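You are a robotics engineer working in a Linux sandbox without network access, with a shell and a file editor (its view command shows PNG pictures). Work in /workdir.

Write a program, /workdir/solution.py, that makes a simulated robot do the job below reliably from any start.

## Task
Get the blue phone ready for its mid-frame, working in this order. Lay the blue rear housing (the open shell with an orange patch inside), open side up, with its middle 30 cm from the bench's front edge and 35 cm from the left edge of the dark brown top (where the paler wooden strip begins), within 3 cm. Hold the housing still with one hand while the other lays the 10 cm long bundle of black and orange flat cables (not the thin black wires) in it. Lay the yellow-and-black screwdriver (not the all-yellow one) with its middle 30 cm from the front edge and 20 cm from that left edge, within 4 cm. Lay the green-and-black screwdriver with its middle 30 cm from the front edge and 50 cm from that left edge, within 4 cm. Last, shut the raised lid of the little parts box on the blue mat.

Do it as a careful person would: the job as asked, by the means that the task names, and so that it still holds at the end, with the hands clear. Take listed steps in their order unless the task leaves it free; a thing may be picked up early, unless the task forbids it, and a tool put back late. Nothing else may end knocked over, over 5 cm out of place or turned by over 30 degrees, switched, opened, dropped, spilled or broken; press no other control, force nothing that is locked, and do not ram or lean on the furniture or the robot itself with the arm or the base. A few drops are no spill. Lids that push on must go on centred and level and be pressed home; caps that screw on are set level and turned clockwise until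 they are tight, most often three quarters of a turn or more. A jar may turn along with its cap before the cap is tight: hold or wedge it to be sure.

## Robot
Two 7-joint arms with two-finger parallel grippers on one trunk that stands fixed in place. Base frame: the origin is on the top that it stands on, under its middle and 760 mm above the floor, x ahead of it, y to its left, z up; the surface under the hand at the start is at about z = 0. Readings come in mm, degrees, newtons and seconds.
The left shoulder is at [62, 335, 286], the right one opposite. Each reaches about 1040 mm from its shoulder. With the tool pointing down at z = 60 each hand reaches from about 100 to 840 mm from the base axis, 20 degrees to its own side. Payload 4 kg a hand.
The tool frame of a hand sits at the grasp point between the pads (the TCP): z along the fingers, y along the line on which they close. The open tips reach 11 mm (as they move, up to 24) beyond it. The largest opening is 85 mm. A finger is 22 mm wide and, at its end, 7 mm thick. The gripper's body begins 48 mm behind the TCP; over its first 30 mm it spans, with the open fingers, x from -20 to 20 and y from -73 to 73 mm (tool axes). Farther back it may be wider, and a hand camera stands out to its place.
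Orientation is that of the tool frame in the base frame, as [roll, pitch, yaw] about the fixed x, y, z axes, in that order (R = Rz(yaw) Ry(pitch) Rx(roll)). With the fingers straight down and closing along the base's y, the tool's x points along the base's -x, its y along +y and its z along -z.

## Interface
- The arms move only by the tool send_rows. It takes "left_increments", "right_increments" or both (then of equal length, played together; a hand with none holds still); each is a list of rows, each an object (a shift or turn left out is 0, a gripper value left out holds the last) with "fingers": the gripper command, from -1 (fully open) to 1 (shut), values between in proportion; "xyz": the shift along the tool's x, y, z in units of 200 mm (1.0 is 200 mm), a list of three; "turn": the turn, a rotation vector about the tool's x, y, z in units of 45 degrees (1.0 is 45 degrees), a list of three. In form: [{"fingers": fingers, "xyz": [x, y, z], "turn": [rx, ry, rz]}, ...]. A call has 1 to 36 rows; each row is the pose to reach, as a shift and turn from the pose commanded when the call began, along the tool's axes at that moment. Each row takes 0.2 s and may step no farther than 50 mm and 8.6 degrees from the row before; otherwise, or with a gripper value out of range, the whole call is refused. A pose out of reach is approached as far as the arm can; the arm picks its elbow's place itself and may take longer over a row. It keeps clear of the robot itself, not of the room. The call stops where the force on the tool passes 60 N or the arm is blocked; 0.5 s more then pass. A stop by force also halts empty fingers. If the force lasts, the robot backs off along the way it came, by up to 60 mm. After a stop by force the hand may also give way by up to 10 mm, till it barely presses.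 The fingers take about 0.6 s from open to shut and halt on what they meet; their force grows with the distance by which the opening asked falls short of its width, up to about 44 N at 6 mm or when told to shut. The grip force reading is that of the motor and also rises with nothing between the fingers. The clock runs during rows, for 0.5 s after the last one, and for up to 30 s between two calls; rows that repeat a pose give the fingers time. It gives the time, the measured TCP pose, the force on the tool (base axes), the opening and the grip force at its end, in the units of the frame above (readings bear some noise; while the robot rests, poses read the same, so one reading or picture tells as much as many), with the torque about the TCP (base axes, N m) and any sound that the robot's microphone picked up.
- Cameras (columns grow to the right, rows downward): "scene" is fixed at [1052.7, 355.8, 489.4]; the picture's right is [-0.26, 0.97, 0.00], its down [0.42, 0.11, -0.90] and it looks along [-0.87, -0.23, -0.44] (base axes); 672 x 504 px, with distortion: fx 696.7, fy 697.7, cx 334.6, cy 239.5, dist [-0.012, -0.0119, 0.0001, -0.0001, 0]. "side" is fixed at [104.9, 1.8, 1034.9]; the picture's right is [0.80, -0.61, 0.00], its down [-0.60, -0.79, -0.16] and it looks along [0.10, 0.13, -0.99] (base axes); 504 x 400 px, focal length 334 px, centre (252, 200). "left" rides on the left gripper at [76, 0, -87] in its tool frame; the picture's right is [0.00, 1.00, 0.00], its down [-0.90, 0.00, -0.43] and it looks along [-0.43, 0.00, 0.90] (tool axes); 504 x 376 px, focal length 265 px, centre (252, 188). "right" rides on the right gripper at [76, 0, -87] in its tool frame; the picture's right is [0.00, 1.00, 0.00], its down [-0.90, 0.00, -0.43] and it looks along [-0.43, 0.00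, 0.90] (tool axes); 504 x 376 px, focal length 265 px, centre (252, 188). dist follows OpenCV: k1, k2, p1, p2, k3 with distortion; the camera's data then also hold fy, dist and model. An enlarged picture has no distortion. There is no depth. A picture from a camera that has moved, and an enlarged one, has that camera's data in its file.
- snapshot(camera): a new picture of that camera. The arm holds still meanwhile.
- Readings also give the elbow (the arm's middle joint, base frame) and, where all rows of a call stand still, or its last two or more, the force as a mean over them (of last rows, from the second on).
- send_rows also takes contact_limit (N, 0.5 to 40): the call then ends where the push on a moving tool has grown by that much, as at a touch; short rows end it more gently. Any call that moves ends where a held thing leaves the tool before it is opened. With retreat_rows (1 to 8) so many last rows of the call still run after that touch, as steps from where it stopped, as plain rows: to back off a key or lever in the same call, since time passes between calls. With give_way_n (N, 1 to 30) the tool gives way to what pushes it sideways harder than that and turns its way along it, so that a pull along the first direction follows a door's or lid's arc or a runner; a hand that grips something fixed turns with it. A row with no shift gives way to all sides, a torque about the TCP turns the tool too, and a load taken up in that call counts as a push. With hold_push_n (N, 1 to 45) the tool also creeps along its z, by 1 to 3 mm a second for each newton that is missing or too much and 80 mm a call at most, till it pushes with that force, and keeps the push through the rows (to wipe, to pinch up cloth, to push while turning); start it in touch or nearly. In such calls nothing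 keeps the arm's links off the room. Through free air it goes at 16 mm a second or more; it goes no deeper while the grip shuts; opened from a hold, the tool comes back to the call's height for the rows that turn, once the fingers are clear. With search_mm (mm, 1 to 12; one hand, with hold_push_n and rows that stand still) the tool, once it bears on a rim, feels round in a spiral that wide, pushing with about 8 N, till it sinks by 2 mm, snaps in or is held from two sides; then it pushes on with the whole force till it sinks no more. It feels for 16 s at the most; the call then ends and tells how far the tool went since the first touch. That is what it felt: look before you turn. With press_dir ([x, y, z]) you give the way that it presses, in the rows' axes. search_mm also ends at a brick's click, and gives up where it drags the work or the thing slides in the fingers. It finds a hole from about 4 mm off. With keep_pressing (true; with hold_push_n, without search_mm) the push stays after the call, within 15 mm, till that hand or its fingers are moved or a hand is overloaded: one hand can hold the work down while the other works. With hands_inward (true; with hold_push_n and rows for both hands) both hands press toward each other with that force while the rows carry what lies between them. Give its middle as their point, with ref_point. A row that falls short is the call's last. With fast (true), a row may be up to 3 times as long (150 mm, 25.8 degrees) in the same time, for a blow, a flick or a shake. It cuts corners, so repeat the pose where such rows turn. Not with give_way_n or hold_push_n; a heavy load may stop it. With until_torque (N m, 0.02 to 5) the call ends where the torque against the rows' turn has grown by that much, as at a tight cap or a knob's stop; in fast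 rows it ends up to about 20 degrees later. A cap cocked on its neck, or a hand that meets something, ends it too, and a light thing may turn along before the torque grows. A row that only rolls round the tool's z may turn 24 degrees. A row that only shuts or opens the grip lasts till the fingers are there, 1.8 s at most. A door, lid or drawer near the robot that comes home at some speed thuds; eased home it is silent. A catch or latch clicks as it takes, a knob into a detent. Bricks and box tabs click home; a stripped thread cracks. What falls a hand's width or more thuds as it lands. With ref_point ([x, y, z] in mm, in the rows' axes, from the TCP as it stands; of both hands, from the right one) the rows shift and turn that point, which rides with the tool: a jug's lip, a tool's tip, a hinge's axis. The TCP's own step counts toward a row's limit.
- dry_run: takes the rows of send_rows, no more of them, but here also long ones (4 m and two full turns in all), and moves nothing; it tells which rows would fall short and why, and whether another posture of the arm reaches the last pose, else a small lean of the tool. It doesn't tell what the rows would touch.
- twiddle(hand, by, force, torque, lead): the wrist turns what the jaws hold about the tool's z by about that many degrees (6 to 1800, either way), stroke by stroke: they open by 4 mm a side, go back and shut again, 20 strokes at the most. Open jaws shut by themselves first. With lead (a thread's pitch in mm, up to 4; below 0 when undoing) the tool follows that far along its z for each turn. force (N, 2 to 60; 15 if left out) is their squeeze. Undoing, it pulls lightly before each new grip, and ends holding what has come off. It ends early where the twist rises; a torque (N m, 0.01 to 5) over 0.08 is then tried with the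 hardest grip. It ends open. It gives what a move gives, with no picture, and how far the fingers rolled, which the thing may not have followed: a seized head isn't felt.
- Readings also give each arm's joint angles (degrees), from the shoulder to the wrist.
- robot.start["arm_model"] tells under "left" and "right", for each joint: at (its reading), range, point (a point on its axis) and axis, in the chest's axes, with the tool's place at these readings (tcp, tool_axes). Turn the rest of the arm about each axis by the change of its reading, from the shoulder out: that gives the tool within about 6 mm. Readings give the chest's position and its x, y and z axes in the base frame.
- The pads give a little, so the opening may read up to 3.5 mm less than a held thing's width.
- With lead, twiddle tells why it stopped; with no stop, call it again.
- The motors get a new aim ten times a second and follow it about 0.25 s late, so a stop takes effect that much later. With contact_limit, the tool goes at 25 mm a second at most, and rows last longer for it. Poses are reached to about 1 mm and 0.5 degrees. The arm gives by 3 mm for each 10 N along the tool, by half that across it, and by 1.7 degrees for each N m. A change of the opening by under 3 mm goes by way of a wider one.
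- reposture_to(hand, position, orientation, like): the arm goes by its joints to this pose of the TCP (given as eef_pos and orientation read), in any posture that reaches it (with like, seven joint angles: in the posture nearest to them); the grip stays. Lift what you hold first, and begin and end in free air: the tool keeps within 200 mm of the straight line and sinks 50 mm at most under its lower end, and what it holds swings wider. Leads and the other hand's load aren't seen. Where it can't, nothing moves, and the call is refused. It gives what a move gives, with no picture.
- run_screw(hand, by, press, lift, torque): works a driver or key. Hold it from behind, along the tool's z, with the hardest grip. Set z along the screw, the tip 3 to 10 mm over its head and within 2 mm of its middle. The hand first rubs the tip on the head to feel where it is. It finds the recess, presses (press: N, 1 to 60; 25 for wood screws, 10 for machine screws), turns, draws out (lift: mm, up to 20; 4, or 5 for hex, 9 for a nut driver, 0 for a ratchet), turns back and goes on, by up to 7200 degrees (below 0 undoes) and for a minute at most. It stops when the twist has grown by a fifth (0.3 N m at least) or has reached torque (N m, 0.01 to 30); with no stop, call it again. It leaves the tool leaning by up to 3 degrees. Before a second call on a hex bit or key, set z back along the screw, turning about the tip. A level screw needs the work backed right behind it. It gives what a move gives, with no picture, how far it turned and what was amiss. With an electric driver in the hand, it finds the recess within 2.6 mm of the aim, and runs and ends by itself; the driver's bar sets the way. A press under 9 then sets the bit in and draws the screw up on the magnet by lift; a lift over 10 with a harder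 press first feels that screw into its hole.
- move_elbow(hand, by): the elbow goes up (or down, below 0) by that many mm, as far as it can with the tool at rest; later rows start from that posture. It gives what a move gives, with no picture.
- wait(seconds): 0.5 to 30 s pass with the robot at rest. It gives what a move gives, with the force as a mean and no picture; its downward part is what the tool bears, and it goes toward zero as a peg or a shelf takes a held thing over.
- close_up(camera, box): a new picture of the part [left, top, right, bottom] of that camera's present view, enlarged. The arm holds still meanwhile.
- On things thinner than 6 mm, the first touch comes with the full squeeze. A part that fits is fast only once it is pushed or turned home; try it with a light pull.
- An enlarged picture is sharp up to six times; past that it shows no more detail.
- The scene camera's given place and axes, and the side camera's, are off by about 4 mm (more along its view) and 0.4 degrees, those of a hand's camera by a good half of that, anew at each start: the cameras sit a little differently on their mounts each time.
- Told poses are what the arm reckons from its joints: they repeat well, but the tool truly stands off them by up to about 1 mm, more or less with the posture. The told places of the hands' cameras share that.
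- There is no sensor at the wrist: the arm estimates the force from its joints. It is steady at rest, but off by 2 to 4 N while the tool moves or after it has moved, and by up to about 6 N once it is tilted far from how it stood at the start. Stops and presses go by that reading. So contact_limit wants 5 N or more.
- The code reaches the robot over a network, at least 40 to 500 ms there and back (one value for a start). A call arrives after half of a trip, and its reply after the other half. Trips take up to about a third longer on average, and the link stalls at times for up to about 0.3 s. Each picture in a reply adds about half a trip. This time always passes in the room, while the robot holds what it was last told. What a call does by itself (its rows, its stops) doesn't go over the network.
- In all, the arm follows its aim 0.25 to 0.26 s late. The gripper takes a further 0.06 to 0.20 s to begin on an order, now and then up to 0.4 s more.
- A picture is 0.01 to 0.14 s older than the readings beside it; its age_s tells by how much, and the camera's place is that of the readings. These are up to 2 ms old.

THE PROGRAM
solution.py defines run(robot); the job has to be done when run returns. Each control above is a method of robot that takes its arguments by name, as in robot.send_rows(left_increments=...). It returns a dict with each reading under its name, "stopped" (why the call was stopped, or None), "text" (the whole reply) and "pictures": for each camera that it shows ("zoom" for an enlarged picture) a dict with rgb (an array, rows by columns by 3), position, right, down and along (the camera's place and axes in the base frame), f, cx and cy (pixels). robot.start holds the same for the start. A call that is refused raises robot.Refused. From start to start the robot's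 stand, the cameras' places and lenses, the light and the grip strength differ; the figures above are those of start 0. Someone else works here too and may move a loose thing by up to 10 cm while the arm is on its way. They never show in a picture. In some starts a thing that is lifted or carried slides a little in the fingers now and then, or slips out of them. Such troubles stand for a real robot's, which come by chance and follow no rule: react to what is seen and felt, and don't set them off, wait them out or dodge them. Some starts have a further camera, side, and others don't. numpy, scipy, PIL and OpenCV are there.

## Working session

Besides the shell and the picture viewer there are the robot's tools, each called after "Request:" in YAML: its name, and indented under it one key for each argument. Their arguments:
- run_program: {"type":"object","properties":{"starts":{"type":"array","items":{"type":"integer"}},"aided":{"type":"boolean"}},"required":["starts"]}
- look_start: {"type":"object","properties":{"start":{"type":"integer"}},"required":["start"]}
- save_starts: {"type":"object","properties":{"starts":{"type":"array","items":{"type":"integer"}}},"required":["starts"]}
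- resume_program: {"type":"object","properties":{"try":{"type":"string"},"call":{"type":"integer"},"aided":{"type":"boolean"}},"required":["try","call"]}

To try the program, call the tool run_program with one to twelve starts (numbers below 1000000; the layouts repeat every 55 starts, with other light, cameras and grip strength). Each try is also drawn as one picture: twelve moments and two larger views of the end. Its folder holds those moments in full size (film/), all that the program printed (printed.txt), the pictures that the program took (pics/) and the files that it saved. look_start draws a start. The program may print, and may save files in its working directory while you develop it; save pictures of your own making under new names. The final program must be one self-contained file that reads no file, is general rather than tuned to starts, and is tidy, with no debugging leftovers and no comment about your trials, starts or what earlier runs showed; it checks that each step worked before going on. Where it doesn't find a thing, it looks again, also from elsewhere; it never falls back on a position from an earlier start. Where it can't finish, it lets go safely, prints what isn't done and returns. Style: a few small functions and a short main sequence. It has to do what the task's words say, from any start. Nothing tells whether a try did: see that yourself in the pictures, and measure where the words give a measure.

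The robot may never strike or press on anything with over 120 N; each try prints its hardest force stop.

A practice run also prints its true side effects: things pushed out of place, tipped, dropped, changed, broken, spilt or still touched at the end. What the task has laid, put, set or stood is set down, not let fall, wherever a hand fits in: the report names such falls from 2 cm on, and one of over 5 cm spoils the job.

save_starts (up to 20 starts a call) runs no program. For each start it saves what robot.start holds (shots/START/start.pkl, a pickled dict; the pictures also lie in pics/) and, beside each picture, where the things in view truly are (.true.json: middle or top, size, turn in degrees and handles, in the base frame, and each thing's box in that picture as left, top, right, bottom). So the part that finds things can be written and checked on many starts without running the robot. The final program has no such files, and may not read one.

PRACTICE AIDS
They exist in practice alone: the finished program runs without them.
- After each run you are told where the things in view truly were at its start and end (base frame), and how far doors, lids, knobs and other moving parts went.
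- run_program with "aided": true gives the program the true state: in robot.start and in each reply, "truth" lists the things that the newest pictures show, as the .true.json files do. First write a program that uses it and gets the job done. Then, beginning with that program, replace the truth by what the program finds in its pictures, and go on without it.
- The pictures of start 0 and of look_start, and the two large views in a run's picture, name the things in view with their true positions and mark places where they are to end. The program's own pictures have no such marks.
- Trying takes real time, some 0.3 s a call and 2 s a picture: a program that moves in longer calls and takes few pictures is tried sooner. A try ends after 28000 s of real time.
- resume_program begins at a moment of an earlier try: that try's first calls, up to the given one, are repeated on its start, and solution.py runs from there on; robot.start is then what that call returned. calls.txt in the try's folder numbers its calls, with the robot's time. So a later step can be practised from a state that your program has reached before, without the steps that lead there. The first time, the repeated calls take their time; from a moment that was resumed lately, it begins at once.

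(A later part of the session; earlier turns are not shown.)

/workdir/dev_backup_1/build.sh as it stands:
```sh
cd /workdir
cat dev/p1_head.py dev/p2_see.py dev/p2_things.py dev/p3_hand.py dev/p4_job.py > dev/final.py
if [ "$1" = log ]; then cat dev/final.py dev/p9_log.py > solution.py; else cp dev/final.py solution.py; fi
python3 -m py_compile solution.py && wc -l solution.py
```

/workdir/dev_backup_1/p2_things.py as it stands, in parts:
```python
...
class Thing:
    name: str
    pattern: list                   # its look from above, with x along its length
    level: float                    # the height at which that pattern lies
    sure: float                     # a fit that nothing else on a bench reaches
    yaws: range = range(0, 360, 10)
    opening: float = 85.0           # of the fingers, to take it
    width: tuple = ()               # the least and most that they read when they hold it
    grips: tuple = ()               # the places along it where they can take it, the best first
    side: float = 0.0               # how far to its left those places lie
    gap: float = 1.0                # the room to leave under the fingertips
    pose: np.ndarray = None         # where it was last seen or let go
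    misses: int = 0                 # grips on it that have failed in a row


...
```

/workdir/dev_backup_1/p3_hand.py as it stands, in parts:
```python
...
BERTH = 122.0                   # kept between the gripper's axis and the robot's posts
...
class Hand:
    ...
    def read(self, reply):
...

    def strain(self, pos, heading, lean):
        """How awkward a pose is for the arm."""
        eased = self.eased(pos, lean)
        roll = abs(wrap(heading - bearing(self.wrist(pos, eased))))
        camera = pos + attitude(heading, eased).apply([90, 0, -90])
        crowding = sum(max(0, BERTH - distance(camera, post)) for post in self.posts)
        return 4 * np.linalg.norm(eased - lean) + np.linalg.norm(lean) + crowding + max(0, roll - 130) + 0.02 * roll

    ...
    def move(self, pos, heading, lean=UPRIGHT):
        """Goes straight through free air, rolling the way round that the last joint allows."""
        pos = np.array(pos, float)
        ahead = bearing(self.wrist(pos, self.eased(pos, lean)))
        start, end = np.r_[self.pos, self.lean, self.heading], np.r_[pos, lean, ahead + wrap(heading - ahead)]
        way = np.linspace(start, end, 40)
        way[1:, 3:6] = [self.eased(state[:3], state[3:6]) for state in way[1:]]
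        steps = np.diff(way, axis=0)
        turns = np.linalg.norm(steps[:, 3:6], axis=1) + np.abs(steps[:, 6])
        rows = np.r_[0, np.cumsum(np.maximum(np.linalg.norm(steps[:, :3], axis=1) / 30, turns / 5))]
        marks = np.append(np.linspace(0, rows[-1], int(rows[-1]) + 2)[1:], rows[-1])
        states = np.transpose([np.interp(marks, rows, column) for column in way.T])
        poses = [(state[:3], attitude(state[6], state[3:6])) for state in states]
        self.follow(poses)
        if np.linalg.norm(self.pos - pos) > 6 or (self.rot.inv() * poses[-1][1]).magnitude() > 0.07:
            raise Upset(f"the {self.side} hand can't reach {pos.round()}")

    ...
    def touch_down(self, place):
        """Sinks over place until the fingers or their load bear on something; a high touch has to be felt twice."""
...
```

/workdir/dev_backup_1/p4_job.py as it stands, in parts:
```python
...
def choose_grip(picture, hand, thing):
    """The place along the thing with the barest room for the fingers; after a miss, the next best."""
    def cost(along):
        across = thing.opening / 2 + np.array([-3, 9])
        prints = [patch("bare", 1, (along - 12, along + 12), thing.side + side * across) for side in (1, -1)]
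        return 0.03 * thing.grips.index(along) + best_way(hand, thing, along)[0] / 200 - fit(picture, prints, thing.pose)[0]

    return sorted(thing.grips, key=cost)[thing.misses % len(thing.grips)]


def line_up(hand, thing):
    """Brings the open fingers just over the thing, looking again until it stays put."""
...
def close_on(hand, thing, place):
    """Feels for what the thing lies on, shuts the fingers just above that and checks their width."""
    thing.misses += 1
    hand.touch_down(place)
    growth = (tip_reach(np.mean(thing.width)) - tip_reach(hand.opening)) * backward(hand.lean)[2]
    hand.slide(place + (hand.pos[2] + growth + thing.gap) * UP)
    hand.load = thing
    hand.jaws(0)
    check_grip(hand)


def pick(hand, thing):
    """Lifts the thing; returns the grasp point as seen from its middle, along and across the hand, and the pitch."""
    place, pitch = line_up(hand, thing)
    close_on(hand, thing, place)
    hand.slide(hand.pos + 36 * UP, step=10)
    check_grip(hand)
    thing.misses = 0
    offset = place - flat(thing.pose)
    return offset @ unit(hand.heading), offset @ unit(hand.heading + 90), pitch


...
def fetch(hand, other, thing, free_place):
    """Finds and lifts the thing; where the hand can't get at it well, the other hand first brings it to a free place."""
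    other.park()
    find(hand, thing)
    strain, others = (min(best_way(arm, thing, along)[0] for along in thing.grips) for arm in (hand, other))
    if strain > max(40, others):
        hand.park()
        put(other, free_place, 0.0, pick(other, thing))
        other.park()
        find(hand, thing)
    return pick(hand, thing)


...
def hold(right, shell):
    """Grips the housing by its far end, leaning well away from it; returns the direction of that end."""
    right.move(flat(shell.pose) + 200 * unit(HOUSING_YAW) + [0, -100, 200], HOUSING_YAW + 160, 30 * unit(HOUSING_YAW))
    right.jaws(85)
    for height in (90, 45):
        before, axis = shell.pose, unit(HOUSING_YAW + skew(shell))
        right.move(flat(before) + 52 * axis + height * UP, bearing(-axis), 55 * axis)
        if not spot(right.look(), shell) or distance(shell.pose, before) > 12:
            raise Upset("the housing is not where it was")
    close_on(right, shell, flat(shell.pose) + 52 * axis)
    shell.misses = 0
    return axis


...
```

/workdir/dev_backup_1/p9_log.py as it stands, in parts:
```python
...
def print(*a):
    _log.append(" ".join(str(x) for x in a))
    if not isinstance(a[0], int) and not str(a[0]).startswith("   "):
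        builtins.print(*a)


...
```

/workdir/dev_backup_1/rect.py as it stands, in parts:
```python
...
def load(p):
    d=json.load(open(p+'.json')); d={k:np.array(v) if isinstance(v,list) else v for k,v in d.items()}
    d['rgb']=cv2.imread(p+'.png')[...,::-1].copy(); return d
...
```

```bash
cd /workdir && for s in 0 3 6 9; do echo == $s; grep -n -m1 -B14 -A3 "can't reach" runs/016_start$s/log.txt | cut -c1-330; done
```

```text
== 0
74-55 118s L [510.4, 222.3, 59.8] [180, 0, -87] F [-1, 2, 0] w 84.7 q [-6, 43, -29, 101, 29, 44, 48]
75-56 120s L [510.4, 222.5, 60.0] [180, 0, -87] F [-1, 1, 0] w 44.4 q [-6, 43, -29, 101, 29, 44, 48]
76-57 snapshot left
77-      match cable b 0.86  [517. 223.  94.] err 1.3 1.2 0.5
78-58 125s L [509.8, 222.9, 28.8] [-180, 0, -87] F [-1, 1, 0] w 44.4 q [-4, 46, -27, 102, 31, 39, 46] touch
79-59 126s L [510.0, 223.2, 31.3] [-180, 0, -87] F [1, 0, -2] w 44.4 q [-4, 46, -27, 102, 31, 39, 47]
80-60 127s L [509.4, 223.2, 31.6] [-180, 0, -87] F [0, -1, 1] w 26.2 q [-4, 46, -27, 102, 31, 39, 47]
81-61 129s L [510.2, 223.0, 68.0] [-180, 0, -87] F [0, 0, -2] w 26.2 q [-6, 42, -30, 101, 28, 45, 49]
82-62 136s L [71.9, 209.0, 66.5] [-154, -7, 18] F [-1, 0, 0] w 26.2 q [88, 29, 4, 141, -2, 36, -102]
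83-63 140s L [73.1, 208.1, 30.2] [-154, -7, 18] F [-1, 0, 1] w 26.2 q [87, 37, 4, 142, -3, 28, -101] touch
84-64 142s L [73.1, 208.2, 30.7] [-154, -7, 18] F [-1, 1, 1] w 44.8 q [87, 37, 4, 142, -3, 28, -101]
85-65 144s L [72.4, 207.5, 109.4] [-155, -7, 18] F [0, 0, -3] w 44.4 q [89, 20, 5, 139, -1, 47, -102]
86-66 145s R [300.7, -169.3, 299.1] [-180, 0, 30] F [-1, -2, 0] w 85.0 q [55, -2, 21, 110, 1, 72, -4]
87-67 147s L [124.2, 262.7, 142.1] [-151, -6, 20] F [-2, -1, -2] w 44.4 q [77, 13, 12, 141, 6, 54, -92] left hand out of reach, approached as far as the arm can: row 3 (row 3: the arm would meet the robot's body; short by 7.0 mm and 0.0 degrees)
88:While drawing back: the left hand can't reach [380. 530. 300.]
89-68 148s R [300.7, -169.3, 299.1] [-180, 0, 30] F [-1, -2, 0] w 85.0 q [55, -2, 21, 110, 1, 72, -4]
90-69 149s L [124.1, 262.5, 142.0] [-151, -6, 20] F [-2, -1, -2] w 44.4 q [78, 13, 11, 141, 6, 54, -92] left hand out of reach, approached as far as the arm can: row 1 (row 1: the arm would meet the robot's body; short by 29.0 mm and 1.0 degrees)
91-While drawing back: the left hand can't reach [380. 530. 300.]
== 3
159-119 snapshot right
160-      match yellow- 0.91  [370. 167. 204.] err 0.4 -2.2 0.5
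161-120 268s R [381.7, 173.2, 110.2] [180, 0, 25] F [1, -1, 0] w 85.1 q [67, 50, 21, 68, -18, 65, -21]
162-121 snapshot right
163-      match yellow- 0.93  [371. 166. 204.] err -0.0 -1.1 0.0
164-122 270s R [390.5, 174.9, 59.8] [-180, 0, 24] F [0, 0, 2] w 85.1 q [67, 54, 21, 69, -20, 60, -20]
165-123 272s R [391.4, 174.7, 60.2] [-180, 0, 24] F [0, -1, 1] w 38.4 q [67, 54, 21, 69, -20, 60, -20]
166-124 snapshot right
167-      match yellow- 0.94  [371. 166. 204.] err -0.3 -0.8 0.0
168-125 277s R [390.7, 175.2, 24.4] [-180, 0, 24] F [1, -1, 3] w 38.9 q [66, 57, 20, 70, -20, 56, -19] touch
169-126 278s R [391.4, 174.6, 29.2] [-180, 0, 24] F [-1, -1, -2] w 38.4 q [66, 57, 20, 70, -20, 56, -19]
170-127 280s R [391.1, 174.9, 28.4] [-180, 0, 24] F [0, -2, 1] w 16.8 q [66, 57, 20, 70, -20, 56, -19]
171-128 282s R [390.7, 174.6, 64.7] [-180, 0, 24] F [0, 0, 0] w 16.8 q [66, 54, 21, 69, -19, 60, -20]
172-129 284s R [111.3, 223.2, 63.4] [-180, 0, 29] F [0, 0, 1] w 16.8 q [96, 48, 20, 82, -18, 53, -41] right hand out of reach, approached as far as the arm can: row 10 (row 10: the arm would meet the robot's body; short by 4.0 mm and 0.0 degrees)
173:SCENE trouble the right hand can't reach [ 89. 226.  65.]
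174-130 286s R [110.9, 223.1, 63.4] [-179, 0, 29] F [-1, 0, 0] w 16.8 q [96, 48, 20, 83, -19, 52, -41]
175-131 291s R [111.1, 223.3, 26.6] [-179, 0, 29] F [1, 0, 1] w 16.8 q [96, 51, 19, 84, -20, 48, -40] touch
176-132 293s R [111.1, 223.3, 26.6] [-179, 0, 29] F [1, 0, 0] w 38.4 q [96, 51, 19, 84, -20, 48, -40]
== 6
249-      match yellow- 0.71 LOW [267. 413. 190.] err -82.2 147.3 -71.0
250-188 379s R [519.5, 329.6, 230.0] [-158, -15, -3] F [-1, 0, 2] w 85.2 q [53, 57, -8, 35, 8, 62, -58]
251-189 snapshot right
252-      match yellow- 0.73 LOW [274. 461. 112.] err -130.9 146.1 -149.5
253-190 382s R [329.9, 330.3, 230.9] [-170, -4, 0] F [-1, 1, 1] w 85.2 q [65, 54, -9, 36, 8, 79, -71]
254-191 snapshot right
255-      match yellow- 0.75 LOW [105. 359. 246.] err -3.6 -4.8 -14.5
256-192 384s R [249.7, 328.7, 229.7] [-174, -2, 0] F [-1, 1, 0] w 85.2 q [71, 54, -9, 37, 7, 84, -76]
257-193 snapshot right
258-      match yellow- 0.79 LOW [107. 358. 258.] err -3.0 -2.3 -2.5
259-194 386s R [190.3, 329.7, 230.1] [-176, -1, 0] F [1, 0, -2] w 85.2 q [76, 53, -9, 37, 7, 86, -81]
260-195 snapshot right
261-      match yellow- 0.82 LOW [107. 359. 259.] err -3.5 -2.5 -2.0
262-196 391s R [137.2, 358.9, 150.6] [-152, 11, 55] F [-2, 1, 0] w 85.2 q [64, 66, -30, 35, -3, 81, -24] right hand out of reach, approached as far as the arm can: row 18 (row 18: the arm would meet the robot's body; short by 8.0 mm and 5.0 degrees)
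263:Trouble: the right hand can't reach [110. 373. 110.]
264-197 392s R [137.1, 358.9, 150.7] [-152, 11, 55] F [-1, 1, 0] w 85.2 q [64, 66, -30, 35, -3, 81, -24]
265-198 394s R [137.1, 358.9, 150.7] [-152, 11, 55] F [-1, 1, -1] w 85.2 q [64, 66, -30, 35, -3, 81, -24]
266-199 395s R [137.1, 358.9, 150.7] [-152, 11, 55] F [0, 1, -1] w 85.2 q [64, 66, -30, 35, -3, 81, -24] right hand out of reach, approached as far as the arm can: row 1 (row 1: the arm would meet the robot's body; short by 29.0 mm and 2.0 degrees)
== 9
228-172 snapshot right
229-      match green-a 0.87  [-21. 171.  20.] err -2.6 1.3 0.0
230-173 409s R [-33.8, 165.7, 109.9] [180, 0, 20] F [2, 0, 0] w 85.1 q [104, 38, 6, 91, -4, 51, -77]
231-174 snapshot right
232-      match green-a 0.94  [-18. 172.  21.] err 0.8 0.8 1.0
233-175 411s R [-30.5, 167.1, 59.5] [180, 0, 21] F [1, -1, -1] w 85.1 q [103, 43, 5, 93, -4, 45, -76]
234-176 414s R [-30.5, 167.2, 59.9] [180, 0, 21] F [1, -2, -1] w 38.1 q [103, 43, 5, 93, -4, 45, -76]
235-177 snapshot right
236-      match green-a 0.95  [-19. 171.  20.] err -1.4 0.1 0.0
237-178 420s R [-33.2, 166.0, 23.2] [180, 0, 21] F [1, 0, 0] w 37.6 q [103, 46, 4, 94, -5, 40, -76] touch
238-179 421s R [-31.9, 165.4, 27.0] [180, 0, 21] F [0, 0, -2] w 38.1 q [103, 46, 4, 94, -5, 40, -76]
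239-180 423s R [-32.2, 165.6, 27.0] [180, 0, 21] F [0, 0, -2] w 16.3 q [103, 46, 4, 94, -5, 40, -76]
240-181 424s R [-31.8, 165.2, 63.4] [180, 0, 21] F [1, -2, -5] w 16.3 q [103, 42, 5, 93, -4, 45, -76]
241-182 427s R [47.1, 63.3, 62.6] [164, 21, 15] F [0, 1, -1] w 16.3 q [81, 46, -2, 93, -12, 64, -57] right hand out of reach, approached as far as the arm can: row 9 (row 9: the arm would meet the robot's body; short by 8.0 mm and 3.0 degrees)
242:Trouble: the right hand can't reach [130. -46.  63.]
243-183 429s R [47.1, 63.5, 62.9] [164, 21, 15] F [0, 1, -2] w 16.3 q [81, 46, -2, 93, -12, 64, -57]
244-184 431s R [47.0, 63.5, 62.9] [164, 21, 15] F [0, 1, -1] w 16.3 q [81, 46, -2, 93, -12, 64, -57]
245-185 432s R [47.1, 63.5, 62.9] [164, 21, 15] F [0, 1, -2] w 16.3 q [81, 46, -2, 93, -12, 64, -57] right hand out of reach, approached as far as the arm can: row 2 (row 2: the arm would meet the robot's body; short by 4.0 mm and 0.0 degrees)
```

```bash
cd /workdir && grep -n -m2 -B12 -A1 "Trouble: the right hand can't reach" runs/016_start3/log.txt | cut -c1-330; echo; grep -n -m1 -B12 -A1 "Trouble: the left hand can't reach" runs/016_start9/log.txt | cut -c1-330
```

```text
191-143 snapshot right
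192-      match yellow- 0.68 LOW [267. 139.  24.] err -114.7 152.1 174.5
193-144 317s R [609.3, 189.6, 229.8] [-167, -13, -1] F [0, 1, 1] w 85.1 q [42, 56, -4, 34, 4, 72, -44]
194-145 snapshot right
195-      match yellow- 0.45 LOW [445. 378. 111.] err -388.3 33.3 -99.0
196-146 320s R [329.8, 190.7, 231.0] [180, 0, 0] F [0, 1, 1] w 85.1 q [61, 42, -4, 60, 3, 79, -64]
197-147 snapshot right
198-      match yellow- 0.83 LOW [ 94. 215. 210.] err -2.7 -1.0 0.0
199-148 322s R [249.6, 189.6, 229.8] [180, 0, 0] F [0, 0, 1] w 85.1 q [67, 37, -4, 69, 3, 74, -72]
200-149 snapshot right
201-      match yellow- 0.87  [ 93. 215. 210.] err -2.1 -0.7 -0.5
202-150 325s R [123.3, 218.6, 124.4] [180, 0, 26] F [1, 0, 1] w 85.1 q [78, 43, -10, 78, 8, 59, -64] right hand out of reach, approached as far as the arm can: row 7 (row 7: the arm would meet the robot's body; short by 23.0 mm and 4.0 degrees)
203:Trouble: the right hand can't reach [106. 222. 110.]
204-151 327s R [123.3, 218.6, 124.4] [180, 0, 26] F [0, -1, 1] w 85.1 q [78, 43, -10, 79, 8, 59, -64]
205-152 329s R [123.4, 218.6, 124.4] [180, 0, 26] F [1, 0, 1] w 85.1 q [78, 43, -10, 79, 8, 59, -64]
206-153 333s R [300.6, -170.9, 298.8] [-180, 0, 30] F [0, 0, 0] w 85.1 q [32, -1, 0, 110, 0, 72, -2]
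207-154 336s R [149.6, 107.6, 197.8] [180, 0, 0] F [1, -1, 1] w 85.1 q [69, 26, -14, 95, 7, 60, -85]
208-155 snapshot right
209-      match housing 0.70  [136. 110. 347.] err 0.3 0.5 1.0
210-      match cable b 0.83  [130. 113. 344.] err -3.2 0.1 1.5
211-156 339s R [113.8, 214.5, 171.1] [-180, 0, 0] F [-1, -2, 2] w 85.1 q [77, 39, -13, 76, 9, 65, -91]
212-157 snapshot right
213-      match yellow- 0.91  [ 92. 215. 210.] err -1.4 -1.7 -0.5
214-158 341s R [113.9, 214.0, 171.1] [-180, 0, 0] F [0, 0, 2] w 85.1 q [77, 39, -13, 77, 9, 65, -91] right hand out of reach, approached as far as the arm can: row 1 (row 1: the arm would meet the other arm; short by 10.0 mm and 5.0 degrees)
215:Trouble: the right hand can't reach [105. 222. 110.]
216-159 342s R [113.9, 214.0, 171.0] [-180, 0, 0] F [0, -1, 2] w 85.1 q [77, 39, -13, 77, 9, 65, -91]

258-      match housing 0.82  [140. 110. 166.] err -1.1 -0.1 1.0
259-      match cable b 0.87  [127. 115. 343.] err -1.6 0.6 1.0
260-      match yellow- 0.87  [151. 253. 164.] err -2.9 -1.0 -0.5
261-195 454s R [67.5, 64.1, 170.9] [168, 13, -2] F [1, 1, -1] w 85.1 q [78, 30, -4, 96, -10, 68, -77]
262-196 snapshot right
263-      match green-a 0.92  [54. 66.  0.] err 1.0 0.8 -0.5
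264-197 458s R [299.5, -171.2, 300.3] [-180, 0, 30] F [1, 0, -2] w 85.1 q [43, -2, 9, 110, 0, 72, -4]
265-198 464s L [39.6, 65.6, 110.0] [173, 2, 0] F [1, -1, 0] w 44.0 q [-49, -17, -127, 140, -38, 28, -47]
266-199 466s L [39.8, 65.6, 109.8] [173, 2, 0] F [0, -1, 1] w 84.8 q [-49, -17, -127, 140, -38, 28, -47]
267-200 snapshot left
268-      match green-a 0.85  [51. 66.  0.] err -1.6 1.4 -1.0
269-201 471s L [45.1, 66.8, 67.2] [175, -14, 1] F [1, 1, 1] w 84.8 q [-33, -34, -124, 140, -42, 20, -58] left hand out of reach, approached as far as the arm can: row 14 (row 14: the arm would meet the robot's body; short by 7.0 mm and 5.0 degrees)
270:Trouble: the left hand can't reach [45. 66. 60.]
271-202 473s R [299.1, -170.8, 300.1] [-180, 0, 30] F [1, 1, -1] w 85.1 q [43, -2, 9, 110, 0, 72, -4]
```

```bash
cd /workdir && python3 - <<'E'
import re
def sub(f,a,b):
    s=open(f).read(); assert s.count(a)==1,(f,a,s.count(a)); open(f,'w').write(s.replace(a,b))
h='dev/p3_hand.py'
sub(h,'''    def strain(self, pos, heading, lean):''','''    def skirted(self, way):
        """A straight way in the plane, bent outward where it cuts close to a post."""
        for post in self.posts:
            away = way - post[:2]
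            spans = np.linalg.norm(away, axis=1)
            wanted = np.minimum(np.linspace(spans[0], spans[-1], len(way)), 1.5 * BERTH)
            way = post[:2] + away * np.maximum(wanted / spans, 1)[:, None]
        return way

    def strain(self, pos, heading, lean):''')
sub(h,'''"""Goes straight through free air, rolling''','''"""Goes through free air, rolling''')
sub(h,'''        way[1:, 3:6] = [self.eased''','''        way[:, :2] = self.skirted(way[:, :2])
        way[1:, 3:6] = [self.eased''')
sub('dev/p2_things.py','''    misses: int = 0                 # grips on it that have failed in a row''','''    attempts: int = 0               # at picking it up, since it was last lifted''')
j='dev/p4_job.py'
sub(j,'[thing.misses % len(thing.grips)]','[(thing.attempts - 1) % len(thing.grips)]')
sub(j,'''    thing.misses += 1
    hand.touch_down(place)''','''    hand.touch_down(place)''')
sub(j,'''    place, pitch = line_up(hand, thing)''','''    thing.attempts += 1
    place, pitch = line_up(hand, thing)''')
sub(j,'''    thing.misses = 0
    offset''','''    thing.attempts = 0
    offset''')
sub(j,'''    shell.misses = 0
''','')
sub(j,'''    if strain > max(40, others):
''','''    awkward, change_hands = strain > max(40, others), thing.attempts % 4 >= 2
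    if awkward != change_hands:
''')
E
sh dev/build.sh log; cat dev/p8_test.py >> solution.py
```

```text
791 solution.py
```

Request:
run_program:
  starts: [0,3,6,9]
  aided: true

```text
start 0: the program ran to its end; ended at 507 s after 223 calls; force stops 0; side effects: none; picture: runs/017_start0/film.png
truly, at the start (base frame, mm): blue rear housing middle [326.0, 290.0, 10.0], turned 48.0 degrees; repair bench top [194.0, -182.0, 0.0], turned -90.0 degrees; flex cable bundle middle [518.0, 222.0, 12.0], turned 93.0 degrees; yellow precision screwdriver middle [371.0, 165.0, 10.0], turned -156.0 degrees; green precision screwdriver middle [375.0, 121.0, 10.0], turned -6.0 degrees; left mat lid middle [569.0, 85.0, 29.0], turned to 142.0 degrees (shut 0.0, open 142.0); alcohol spray bottle trigger middle [510.0, -214.0, 180.0], turned to -0.0 degrees (shut 0.0, open 20.0); earpiece speaker middle [516.0, 468.0, 33.0], turned -19.0 degrees; small shield can middle [499.0, 473.0, 28.0], turned -78.0 degrees; earpiece speaker middle [515.0, 470.0, 29.0], turned -29.0 degrees; rusty vibration motor middle [496.0, 484.0, 30.0], turned -163.0 degrees; syringe cap middle [478.0, 400.0, 12.0], turned -90.0 degrees; small shield can middle [489.0, 496.0, 28.0], turned -48.0 degrees; burnt flux tin middle [509.0, 379.0, 12.0], turned -90.0 degrees; small shield can middle [501.0, 499.0, 28.0], turned -24.0 degrees; solder wire spool middle [525.0, 430.0, 14.0], turned -138.0 degrees
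truly, at the end (base frame, mm): blue rear housing middle [132.0, 107.0, 4.0], turned 165.0 degrees; repair bench top [194.0, -182.0, 0.0], turned -90.0 degrees; flex cable bundle middle [128.0, 111.0, 8.0], turned 159.0 degrees; yellow precision screwdriver middle [144.0, 252.0, 8.0], turned 166.0 degrees; green precision screwdriver middle [142.0, -42.0, 8.0], turned 16.0 degrees; left mat lid middle [519.0, 85.0, 12.0], turned to -0.0 degrees (shut 0.0, open 142.0); alcohol spray bottle trigger middle [510.0, -214.0, 180.0], turned to -0.0 degrees (shut 0.0, open 20.0); black wallet middle [222.0, 605.0, 122.0], turned -86.0 degrees; opened black phone middle [368.0, 607.0, 26.0], turned 9.0 degrees; long tweezers middle [274.0, 732.0, 116.0], turned -94.0 degrees; pink and blue toothbrush middle [365.0, 508.0, 13.0], turned 3.0 degrees; small shield can middle [489.0, 496.0, 28.0], turned -48.0 degrees; yellow basket middle [252.0, 657.0, 65.0], turned -92.0 degrees; small shield can middle [501.0, 499.0, 28.0], turned -24.0 degrees; magnifying glass middle [371.0, 479.0, 6.0], turned 177.0 degrees; rusty vibration motor middle [496.0, 484.0, 30.0], turned -163.0 degrees
truly, parts that move: left mat lid turns from 0 (shut) to 142 (open) degrees: 142 at the start, -0.1 to 142 on the way, -0 at the end; alcohol spray bottle trigger turns from 0 (shut) to 20 (open) degrees: -0 at the start, -0 to -0 on the way, -0 at the end; right mat lid turns from 0 (shut) to 142 (open) degrees: -0 at the start, -0 to -0 on the way, -0 at the end; middle mat lid turns from 0 (shut) to 142 (open) degrees: -0 at the start, -0 to -0 on the way, -0 at the end
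SCENE housing (55, 120)
SCENE cable bundle (70, 215)
SCENE trouble stopped in row 28 (left hand): the held thing left the tool; the commanded pose is now the measured one
Trouble: the right hand can't reach [184.  93.  90.]
undone []

start 3: the program ran to its end; ended at 455 s after 209 calls; force stops 0; side effects: none; picture: runs/017_start3/film.png
truly, at the start (base frame, mm): blue rear housing middle [326.0, 290.0, 10.0], turned 48.0 degrees; repair bench top [194.0, -183.0, 0.0], turned -90.0 degrees; flex cable bundle middle [518.0, 222.0, 12.0], turned 93.0 degrees; yellow precision screwdriver middle [371.0, 165.0, 10.0], turned -156.0 degrees; green precision screwdriver middle [375.0, 121.0, 10.0], turned -6.0 degrees; left mat lid middle [569.0, 85.0, 29.0], turned to 142.0 degrees (shut 0.0, open 142.0); small shield can middle [501.0, 499.0, 28.0], turned -24.0 degrees; rusty vibration motor middle [496.0, 484.0, 30.0], turned -163.0 degrees; small shield can middle [489.0, 496.0, 28.0], turned -48.0 degrees; earpiece speaker middle [517.0, 468.0, 33.0], turned -19.0 degrees; earpiece speaker middle [515.0, 470.0, 29.0], turned -29.0 degrees; small shield can middle [499.0, 473.0, 28.0], turned -78.0 degrees; round speaker magnet middle [502.0, 485.0, 14.0], turned -88.0 degrees; white phone frame middle [526.0, 617.0, 21.0], turned 15.0 degrees; solder wire spool middle [525.0, 430.0, 14.0], turned -138.0 degrees; teal phone body middle [517.0, 687.0, 39.0], turned 5.0 degrees
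truly, at the end (base frame, mm): blue rear housing middle [134.0, 109.0, 4.0], turned -14.0 degrees; repair bench top [194.0, -183.0, 0.0], turned -90.0 degrees; flex cable bundle middle [130.0, 111.0, 8.0], turned -17.0 degrees; yellow precision screwdriver middle [80.0, 210.0, 8.0], turned -150.0 degrees; green precision screwdriver middle [61.0, -147.0, 8.0], turned 62.0 degrees; left mat lid middle [569.0, 85.0, 29.0], turned to 142.0 degrees (shut 0.0, open 142.0); alcohol spray bottle trigger middle [510.0, -214.0, 180.0], turned to -0.0 degrees (shut 0.0, open 20.0); black wallet middle [222.0, 605.0, 122.0], turned -86.0 degrees; dark rubber block middle [253.0, 652.0, 119.0], turned -89.0 degrees; glue carton middle [256.0, 605.0, 67.0], turned -88.0 degrees; opened black phone middle [368.0, 607.0, 26.0], turned 8.0 degrees; long tweezers middle [274.0, 732.0, 116.0], turned -94.0 degrees; swab carton middle [259.0, 647.0, 67.0], turned -95.0 degrees; black back cover middle [372.0, 603.0, 20.0], turned 3.0 degrees; pink and blue toothbrush middle [365.0, 507.0, 13.0], turned 3.0 degrees; yellow basket middle [252.0, 657.0, 65.0], turned -92.0 degrees
truly, parts that move: left mat lid turns from 0 (shut) to 142 (open) degrees: 142 at the start, 142 to 142 on the way, 142 at the end; alcohol spray bottle trigger turns from 0 (shut) to 20 (open) degrees: -0 at the start, -0 to -0 on the way, -0 at the end; hot plate power button slides from 0 (shut) to 2 (open) mm: -0 at the start, -0 to -0 on the way, -0 at the end
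SCENE housing (95, 50)
SCENE trouble the right hand felt nothing under it
While drawing back: the right hand felt nothing under it
While drawing back: the right hand felt nothing under it
Trouble: the fingers don't hold the housing
SCENE yellow-and-black screwdriver (70, 215)
SCENE trouble the right hand can't reach [ 89. 226.  64.]
Trouble: the right hand can't reach [ 96. 220. 110.]
Trouble: the right hand can't reach [104. 214. 170.]
Trouble: the right hand can't reach [104. 214. 170.]
Trouble: the right hand can't reach [ 93. 220. 110.]
Trouble: the right hand can't reach [100. 213. 170.]
Trouble: the right hand can't reach [100. 213. 170.]
SCENE green-and-black screwdriver (60, -140)
undone ['lay the yellow-and-black screwdriver', 'lay the green-and-black screwdriver', 'shut the lid']

start 6: the program ran to its end; ended at 613 s after 279 calls; force stops 0; side effects: none; picture: runs/017_start6/film.png
truly, at the start (base frame, mm): blue rear housing middle [326.0, 290.0, 10.0], turned 48.0 degrees; repair bench top [194.0, -183.0, 0.0], turned -90.0 degrees; flex cable bundle middle [518.0, 222.0, 12.0], turned 93.0 degrees; yellow precision screwdriver middle [371.0, 165.0, 10.0], turned -156.0 degrees; green precision screwdriver middle [375.0, 121.0, 10.0], turned -6.0 degrees; left mat lid middle [569.0, 85.0, 29.0], turned to 142.0 degrees (shut 0.0, open 142.0); alcohol spray bottle trigger middle [510.0, -214.0, 180.0], turned to -0.0 degrees (shut 0.0, open 20.0); right mat lid middle [519.0, -6.0, 12.0], turned to -0.0 degrees (shut 0.0, open 142.0); beige rag middle [398.0, -26.0, 10.0], its own corners [[313.0, 9.0, 3.0], [349.0, -103.0, 2.0], [474.0, -55.0, 6.0], [452.0, 47.0, 8.0]], 73% lying open; green lens cloth middle [449.0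, 14.0, 4.0], its own corners [[420.0, 47.0, 3.0], [428.0, -22.0, 4.0], [430.0, -27.0, 5.0], [419.0, 42.0, 4.0]], 56% lying open; pink SIM tray middle [482.0, 21.0, 3.0], turned -95.0 degrees; middle mat lid middle [519.0, 39.0, 12.0], turned to -0.0 degrees (shut 0.0, open 142.0); dark grey phone middle [370.0, 34.0, 9.0], turned 13.0 degrees; small rubber boot middle [456.0, 71.0, 3.0], turned 93.0 degrees; red camera cover middle [471.0, -150.0, 1.0], turned -90.0 degrees; large camera module middle [505.0, 74.0, 4.0], turned -95.0 degrees
truly, at the end (base frame, mm): blue rear housing middle [142.0, 104.0, 4.0], turned -15.0 degrees; repair bench top [194.0, -183.0, 0.0], turned -90.0 degrees; flex cable bundle middle [139.0, 111.0, 8.0], turned -19.0 degrees; yellow precision screwdriver middle [147.0, 250.0, 8.0], turned 165.0 degrees; green precision screwdriver middle [143.0, -44.0, 8.0], turned 15.0 degrees; left mat lid middle [519.0, 85.0, 12.0], turned to -0.0 degrees (shut 0.0, open 142.0); alcohol spray bottle trigger middle [510.0, -214.0, 180.0], turned to -0.0 degrees (shut 0.0, open 20.0); black wallet middle [222.0, 605.0, 122.0], turned -86.0 degrees; dark rubber block middle [253.0, 652.0, 119.0], turned -89.0 degrees; glue carton middle [256.0, 605.0, 67.0], turned -88.0 degrees; opened black phone middle [368.0, 607.0, 26.0], turned 8.0 degrees; long tweezers middle [274.0, 732.0, 116.0], turned -94.0 degrees; pink and blue toothbrush middle [365.0, 508.0, 13.0], turned 3.0 degrees; small shield can middle [489.0, 496.0, 28.0], turned -48.0 degrees; yellow basket middle [252.0, 657.0, 65.0], turned -92.0 degrees; small shield can middle [501.0, 499.0, 28.0], turned -24.0 degrees
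truly, parts that move: left mat lid turns from 0 (shut) to 142 (open) degrees: 142 at the start, -0.1 to 142 on the way, -0 at the end; alcohol spray bottle trigger turns from 0 (shut) to 20 (open) degrees: -0 at the start, -0 to -0 on the way, -0 at the end; right mat lid turns from 0 (shut) to 142 (open) degrees: -0 at the start, -0 to -0 on the way, -0 at the end; middle mat lid turns from 0 (shut) to 142 (open) degrees: -0 at the start, -0 to -0 on the way, -0 at the end
Trouble: stopped in row 4 (right hand): the held thing left the tool; the commanded pose is now the measured one
SCENE cable bundle (30, 150)
SCENE trouble stopped in row 1 (left hand): the held thing left the tool; the commanded pose is now the measured one
Trouble: the fingers don't hold the cable bundle
Trouble: the fingers don't hold the cable bundle
Trouble: the fingers don't hold the cable bundle
Trouble: stopped in row 30 (left hand): the held thing left the tool; the commanded pose is now the measured one
SCENE yellow-and-black screwdriver (190, 370)
undone []

start 9: the program ran to its end; ended at 507 s after 219 calls; force stops 0; side effects: loose screw tipped; picture: runs/017_start9/film.png
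truly, at the start (base frame, mm): blue rear housing middle [326.0, 290.0, 10.0], turned 48.0 degrees; repair bench top [194.0, -183.0, 0.0], turned -90.0 degrees; flex cable bundle middle [518.0, 222.0, 12.0], turned 93.0 degrees; yellow precision screwdriver middle [371.0, 165.0, 10.0], turned -156.0 degrees; green precision screwdriver middle [375.0, 121.0, 10.0], turned -6.0 degrees; left mat lid middle [569.0, 85.0, 29.0], turned to 142.0 degrees (shut 0.0, open 142.0); small shield can middle [501.0, 499.0, 28.0], turned -24.0 degrees; small shield can middle [489.0, 496.0, 28.0], turned -48.0 degrees; rusty vibration motor middle [496.0, 484.0, 30.0], turned -163.0 degrees; earpiece speaker middle [517.0, 468.0, 33.0], turned -19.0 degrees; small shield can middle [499.0, 473.0, 28.0], turned -78.0 degrees; earpiece speaker middle [515.0, 470.0, 29.0], turned -29.0 degrees; white phone frame middle [526.0, 617.0, 21.0], turned 15.0 degrees; round speaker magnet middle [502.0, 485.0, 14.0], turned -88.0 degrees; dark grey phone middle [370.0, 34.0, 9.0], turned 13.0 degrees; teal phone body middle [517.0, 687.0, 39.0], turned 5.0 degrees
truly, at the end (base frame, mm): blue rear housing middle [138.0, 109.0, 4.0], turned 165.0 degrees; repair bench top [194.0, -183.0, 0.0], turned -90.0 degrees; flex cable bundle middle [128.0, 113.0, 9.0], turned -19.0 degrees; yellow precision screwdriver middle [148.0, 252.0, 8.0], turned 165.0 degrees; green precision screwdriver middle [144.0, -43.0, 8.0], turned 15.0 degrees; left mat lid middle [519.0, 85.0, 16.0], turned to 9.2 degrees (shut 0.0, open 142.0); alcohol spray bottle trigger middle [510.0, -214.0, 180.0], turned to -0.0 degrees (shut 0.0, open 20.0); black wallet middle [222.0, 605.0, 122.0], turned -86.0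 degrees; dark rubber block middle [253.0, 652.0, 119.0], turned -89.0 degrees; glue carton middle [256.0, 605.0, 67.0], turned -88.0 degrees; opened black phone middle [368.0, 607.0, 26.0], turned 8.0 degrees; long tweezers middle [274.0, 732.0, 116.0], turned -94.0 degrees; swab carton middle [259.0, 647.0, 67.0], turned -95.0 degrees; black back cover middle [372.0, 603.0, 20.0], turned 3.0 degrees; pink and blue toothbrush middle [365.0, 508.0, 13.0], turned 3.0 degrees; small shield can middle [489.0, 496.0, 28.0], turned -48.0 degrees
truly, parts that move: left mat lid turns from 0 (shut) to 142 (open) degrees: 142 at the start, 1.6 to 142 on the way, 9.2 at the end; alcohol spray bottle trigger turns from 0 (shut) to 20 (open) degrees: -0 at the start, -0 to -0 on the way, -0 at the end; middle mat lid turns from 0 (shut) to 142 (open) degrees: -0 at the start, -0 to -0 on the way, -0 at the end
SCENE housing (130, 205)
SCENE cable bundle (215, -20)
SCENE trouble stopped in row 3 (right hand): the held thing left the tool; the commanded pose is now the measured one
SCENE green-and-black screwdriver (-20, 170)
undone []
```

```bash
cd /workdir; tail -32 runs/017_start9/log.txt | cut -c1-260; ls runs/017_start9 runs/017_start9/pics | tail -20; echo; tail -22 runs/017_start6/log.txt | cut -c1-260
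```

```text
197 snapshot left
      match raised  0.81 LOW [323. 322.  -6.] err -223.7 236.7 -6.5
198 457s L [520.7, 190.3, 230.4] [-180, 0, 0] F [1, 0, 0] w 85.1 q [7, 28, -15, 85, 8, 68, -23]
199 snapshot left
      match raised  0.97  [545.  86.  -2.] err -2.1 1.4 -1.5
200 461s L [544.7, 86.5, 139.6] [-180, 0, 0] F [1, 0, 0] w 85.1 q [18, 41, -15, 80, 11, 61, -35]
201 snapshot left
      match raised  0.98  [545.  85.   0.] err -1.8 0.4 0.5
202 464s L [544.8, 86.4, 139.4] [180, 0, 0] F [1, 1, 0] w 0.0 q [18, 41, -15, 80, 11, 60, -35]
203 466s L [618.5, 86.5, 108.4] [-180, 0, 0] F [1, 0, 0] w 0.0 q [17, 52, -13, 64, 12, 66, -31]
204 468s L [618.4, 85.9, 60.0] [-180, 0, 0] F [1, 0, 0] w 0.0 q [18, 55, -13, 67, 12, 60, -31]
205 476s L [516.8, 83.9, 57.0] [-180, 0, 0] F [2, 0, 0] w 0.0 q [20, 46, -13, 90, 13, 47, -39]
206 477s L [511.7, 86.1, 45.8] [-180, 0, 0] F [1, 0, 0] w 0.0 q [20, 46, -13, 91, 13, 44, -39]
207 480s L [512.6, 85.5, 38.6] [180, 0, 0] F [0, 0, 2] w 0.0 q [21, 47, -13, 91, 13, 44, -39] touch
208 482s L [511.5, 86.3, 38.6] [180, 0, 0] F [1, 0, 1] w 0.0 q [21, 47, -12, 92, 13, 43, -39] touch
209 484s L [511.6, 85.9, 37.2] [-180, 0, 0] F [-6, 5, 24] w 0.0 q [21, 47, -12, 91, 13, 44, -39]
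210 486s L [510.3, 86.4, 97.8] [-180, 0, 0] F [2, 0, -1] w 0.0 q [20, 41, -14, 89, 11, 51, -38]
211 488s L [545.6, 85.8, 140.4] [-180, 0, 0] F [0, 1, -1] w 0.0 q [19, 41, -14, 79, 10, 61, -35]
212 490s L [545.5, 85.8, 140.4] [-180, 0, 0] F [0, 1, -1] w 84.8 q [19, 41, -14, 79, 10, 61, -35]
213 snapshot left
      truth left mat lid [519.0, 85.0, 16.0] 9.2 None
214 495s L [378.5, 529.6, 300.0] [-180, 0, 30] F [2, 1, 0] w 84.8 q [-29, 10, 4, 97, -1, 73, 3]
215 498s R [153.2, 107.1, 199.0] [-180, 0, 0] F [1, -2, 0] w 84.8 q [80, 25, 4, 96, -2, 60, -76]
216 snapshot right
      match housing 0.83  [139. 109. 165.] err -0.9 -0.7 0.0
      match cable b 0.87  [128. 115. -18.] err -0.8 1.9 1.0
      match yellow- 0.87  [151. 253. 165.] err -2.7 -1.8 0.0
      match green-a 0.89  [146. -42.  16.] err 2.1 0.5 1.0
217 502s R [153.3, 106.7, 199.1] [-180, 0, 0] F [0, -1, -1] w 84.8 q [80, 25, 4, 96, -2, 60, -76]
218 504s R [153.3, 106.8, 199.1] [-180, 0, 0] F [0, -1, -1] w 84.8 q [80, 25, 4, 96, -2, 60, -76]
219 507s R [299.4, -170.4, 300.9] [180, 0, 30] F [0, 1, 0] w 84.8 q [48, -2, 14, 110, 1, 72, -5]
undone []
210_right.json
210_right.png
212_right.json
212_right.png
214_right.json
214_right.png
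218_right.json
218_right.png
230_right.json
230_right.png
234_left.json
234_left.png
236_left.json
236_left.png
239_left.json
239_left.png
252_left.json
252_left.png
255_right.json
255_right.png

264 578s L [618.6, 83.9, 58.5] [180, 0, 0] F [-4, 0, 1] w 0.0 q [13, 57, -23, 66, 22, 62, -37]
265 585s L [517.3, 82.8, 58.2] [180, 0, 0] F [-2, 0, 3] w 0.0 q [14, 47, -23, 89, 22, 49, -46]
266 586s L [512.7, 83.3, 45.2] [180, 0, 0] F [0, 1, 1] w 0.0 q [15, 48, -23, 90, 23, 47, -46]
267 589s L [513.0, 83.4, 36.4] [180, 0, 0] F [-2, 2, 3] w 0.0 q [15, 49, -22, 90, 23, 46, -47] heard: thud touch
268 591s L [512.9, 83.2, 36.3] [180, 0, 0] F [-2, 1, 3] w 0.0 q [15, 49, -22, 90, 23, 46, -47] touch
269 593s L [512.9, 83.3, 35.8] [180, 0, 0] F [-8, 5, 24] w 0.0 q [16, 49, -22, 91, 23, 45, -47]
270 594s L [511.7, 83.0, 98.4] [180, 0, 0] F [-2, 2, -1] w 0.0 q [14, 43, -24, 88, 20, 53, -44]
271 596s L [545.2, 85.3, 139.6] [-180, 0, 0] F [-3, 2, 1] w 0.0 q [14, 43, -24, 79, 19, 62, -41]
272 598s L [545.2, 85.2, 139.8] [-180, 0, 0] F [-3, 1, 1] w 85.2 q [14, 43, -24, 79, 19, 62, -41]
273 snapshot left
      truth left mat lid [519.0, 85.0, 12.0] -0.0 None
274 602s L [379.7, 531.5, 298.8] [180, 0, 30] F [-2, 1, 1] w 85.2 q [-44, 11, -14, 96, 2, 73, 0]
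275 605s R [151.7, 105.6, 199.5] [180, 0, 0] F [0, 0, 2] w 85.2 q [64, 26, -21, 95, 11, 61, -88]
276 snapshot right
      match housing 0.77  [142. 104. 165.] err -0.3 -0.2 -180.0
      match cable b 0.86  [137. 111. 344.] err -2.0 -0.3 2.5
      match yellow- 0.89  [149. 250. 165.] err -1.9 -0.8 0.0
      match green-a 0.90  [142. -45.  16.] err -0.8 -0.5 1.5
277 609s R [151.9, 105.4, 199.6] [180, 0, 0] F [-1, 0, 2] w 85.2 q [64, 26, -21, 95, 11, 61, -88]
278 610s R [151.9, 105.4, 199.6] [180, 0, 0] F [-1, 0, 1] w 85.2 q [64, 26, -21, 95, 11, 61, -88]
279 613s R [299.4, -171.1, 299.0] [-180, 0, 30] F [0, 1, 1] w 85.2 q [22, -1, -11, 110, -1, 72, -3]
undone []
```

View /workdir/runs/017_start9/film.png

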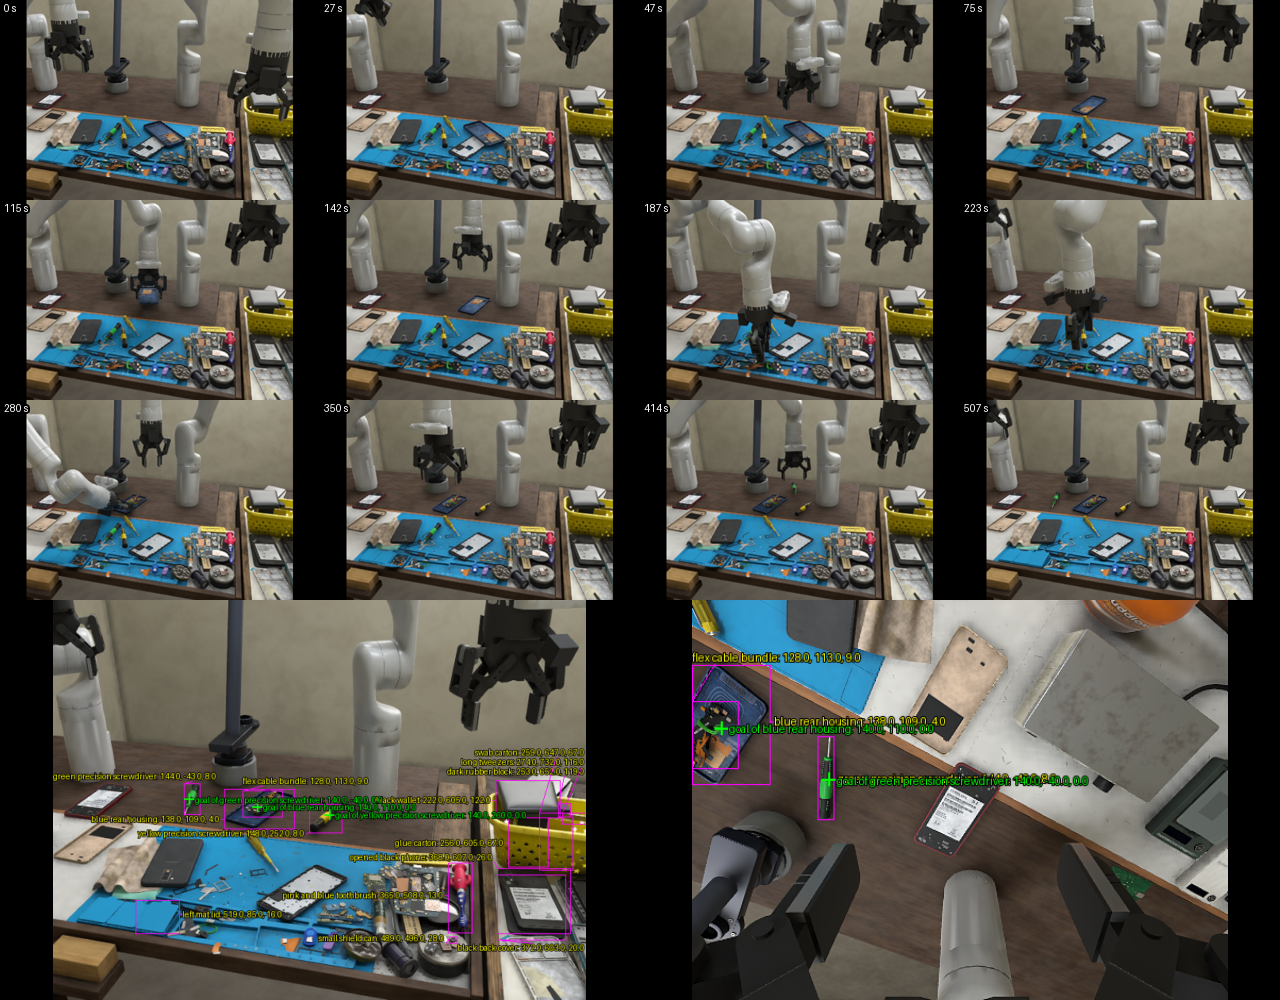

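```bash
cd /workdir && python3 - <<'E'
import cv2,numpy as np,glob,json
rows=[]
for d in ('runs/017_start9','runs/017_start6'):
    fs=sorted(glob.glob(d+'/pics/*_left.png'))[-2:]
    row=[]
    for f in fs:
        im=cv2.imread(f); j=json.load(open(f[:-4]+'.json'))
        p=np.array([535,85,12])-np.array(j['position']); 
        z=p@np.array(j['along']); u=j['cx']+j['f']*(p@np.array(j['right']))/z; v=j['cy']+j['f']*(p@np.array(j['down']))/z
        u,v=int(u),int(v); print(f,u,v)
        c=im[max(0,v-75):v+65,u-70:u+70]
        row.append(cv2.resize(c,(560,560),interpolation=cv2.INTER_CUBIC))
    rows.append(np.hstack(row))
cv2.imwrite('v/lid_ajar.png',np.vstack(rows))
E
grep -n "screw" runs/017_start9/printed.txt | head; python3 - <<'E'
import pickle,glob,json
import numpy as np
S=pickle.load(open('/workdir/runs/017_start9/shots.pkl','rb'))
seen={}
for s in S['shots']:
    for t in s.get('truth',[]):
        c=t.get('centre')
        if c and abs(c[0]-520)<45 and abs(c[1]-85)<40:
            key=(t['name'],tuple(np.round(np.array(c)/2)*2),round(t.get('tilt',0) or 0))
            if key not in seen:
                seen[key]=1; print(s['call'],t['name'],c,t.get('size'),t.get('yaw'),t.get('tilt'),t.get('now'))
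E
```

```text
runs/017_start9/pics/239_left.png 254 169
runs/017_start9/pics/252_left.png 254 169
runs/017_start6/pics/304_left.png 252 170
runs/017_start6/pics/317_left.png 251 171
4:SCENE green-and-black screwdriver (-20, 170)
171 metal bracket strip [540.0, 123.0, 9.0] [25.0, 7.0, 1.0] 122.0 1 None
173 orange flex tab [538.0, 96.0, 9.0] [19.0, 10.0, 1.0] 113.0 14 None
201 large ringer speaker [513.0, 84.0, 8.0] [24.0, 17.0, 3.0] -35.0 0 None
201 large camera module [534.0, 94.0, 4.0] [18.0, 12.0, 5.0] -85.0 0 None
201 large camera module [534.0, 74.0, 4.0] [18.0, 12.0, 5.0] -94.0 0 None
201 large camera module [519.0, 94.0, 4.0] [18.0, 12.0, 5.0] -96.0 0 None
201 large camera module [519.0, 74.0, 4.0] [18.0, 12.0, 5.0] -87.0 0 None
201 large camera module [505.0, 74.0, 4.0] [18.0, 12.0, 5.0] -95.0 0 None
201 large camera module [505.0, 94.0, 4.0] [18.0, 12.0, 5.0] -86.0 0 None
213 left mat lid [519.0, 85.0, 16.0] None None None 9.2
```

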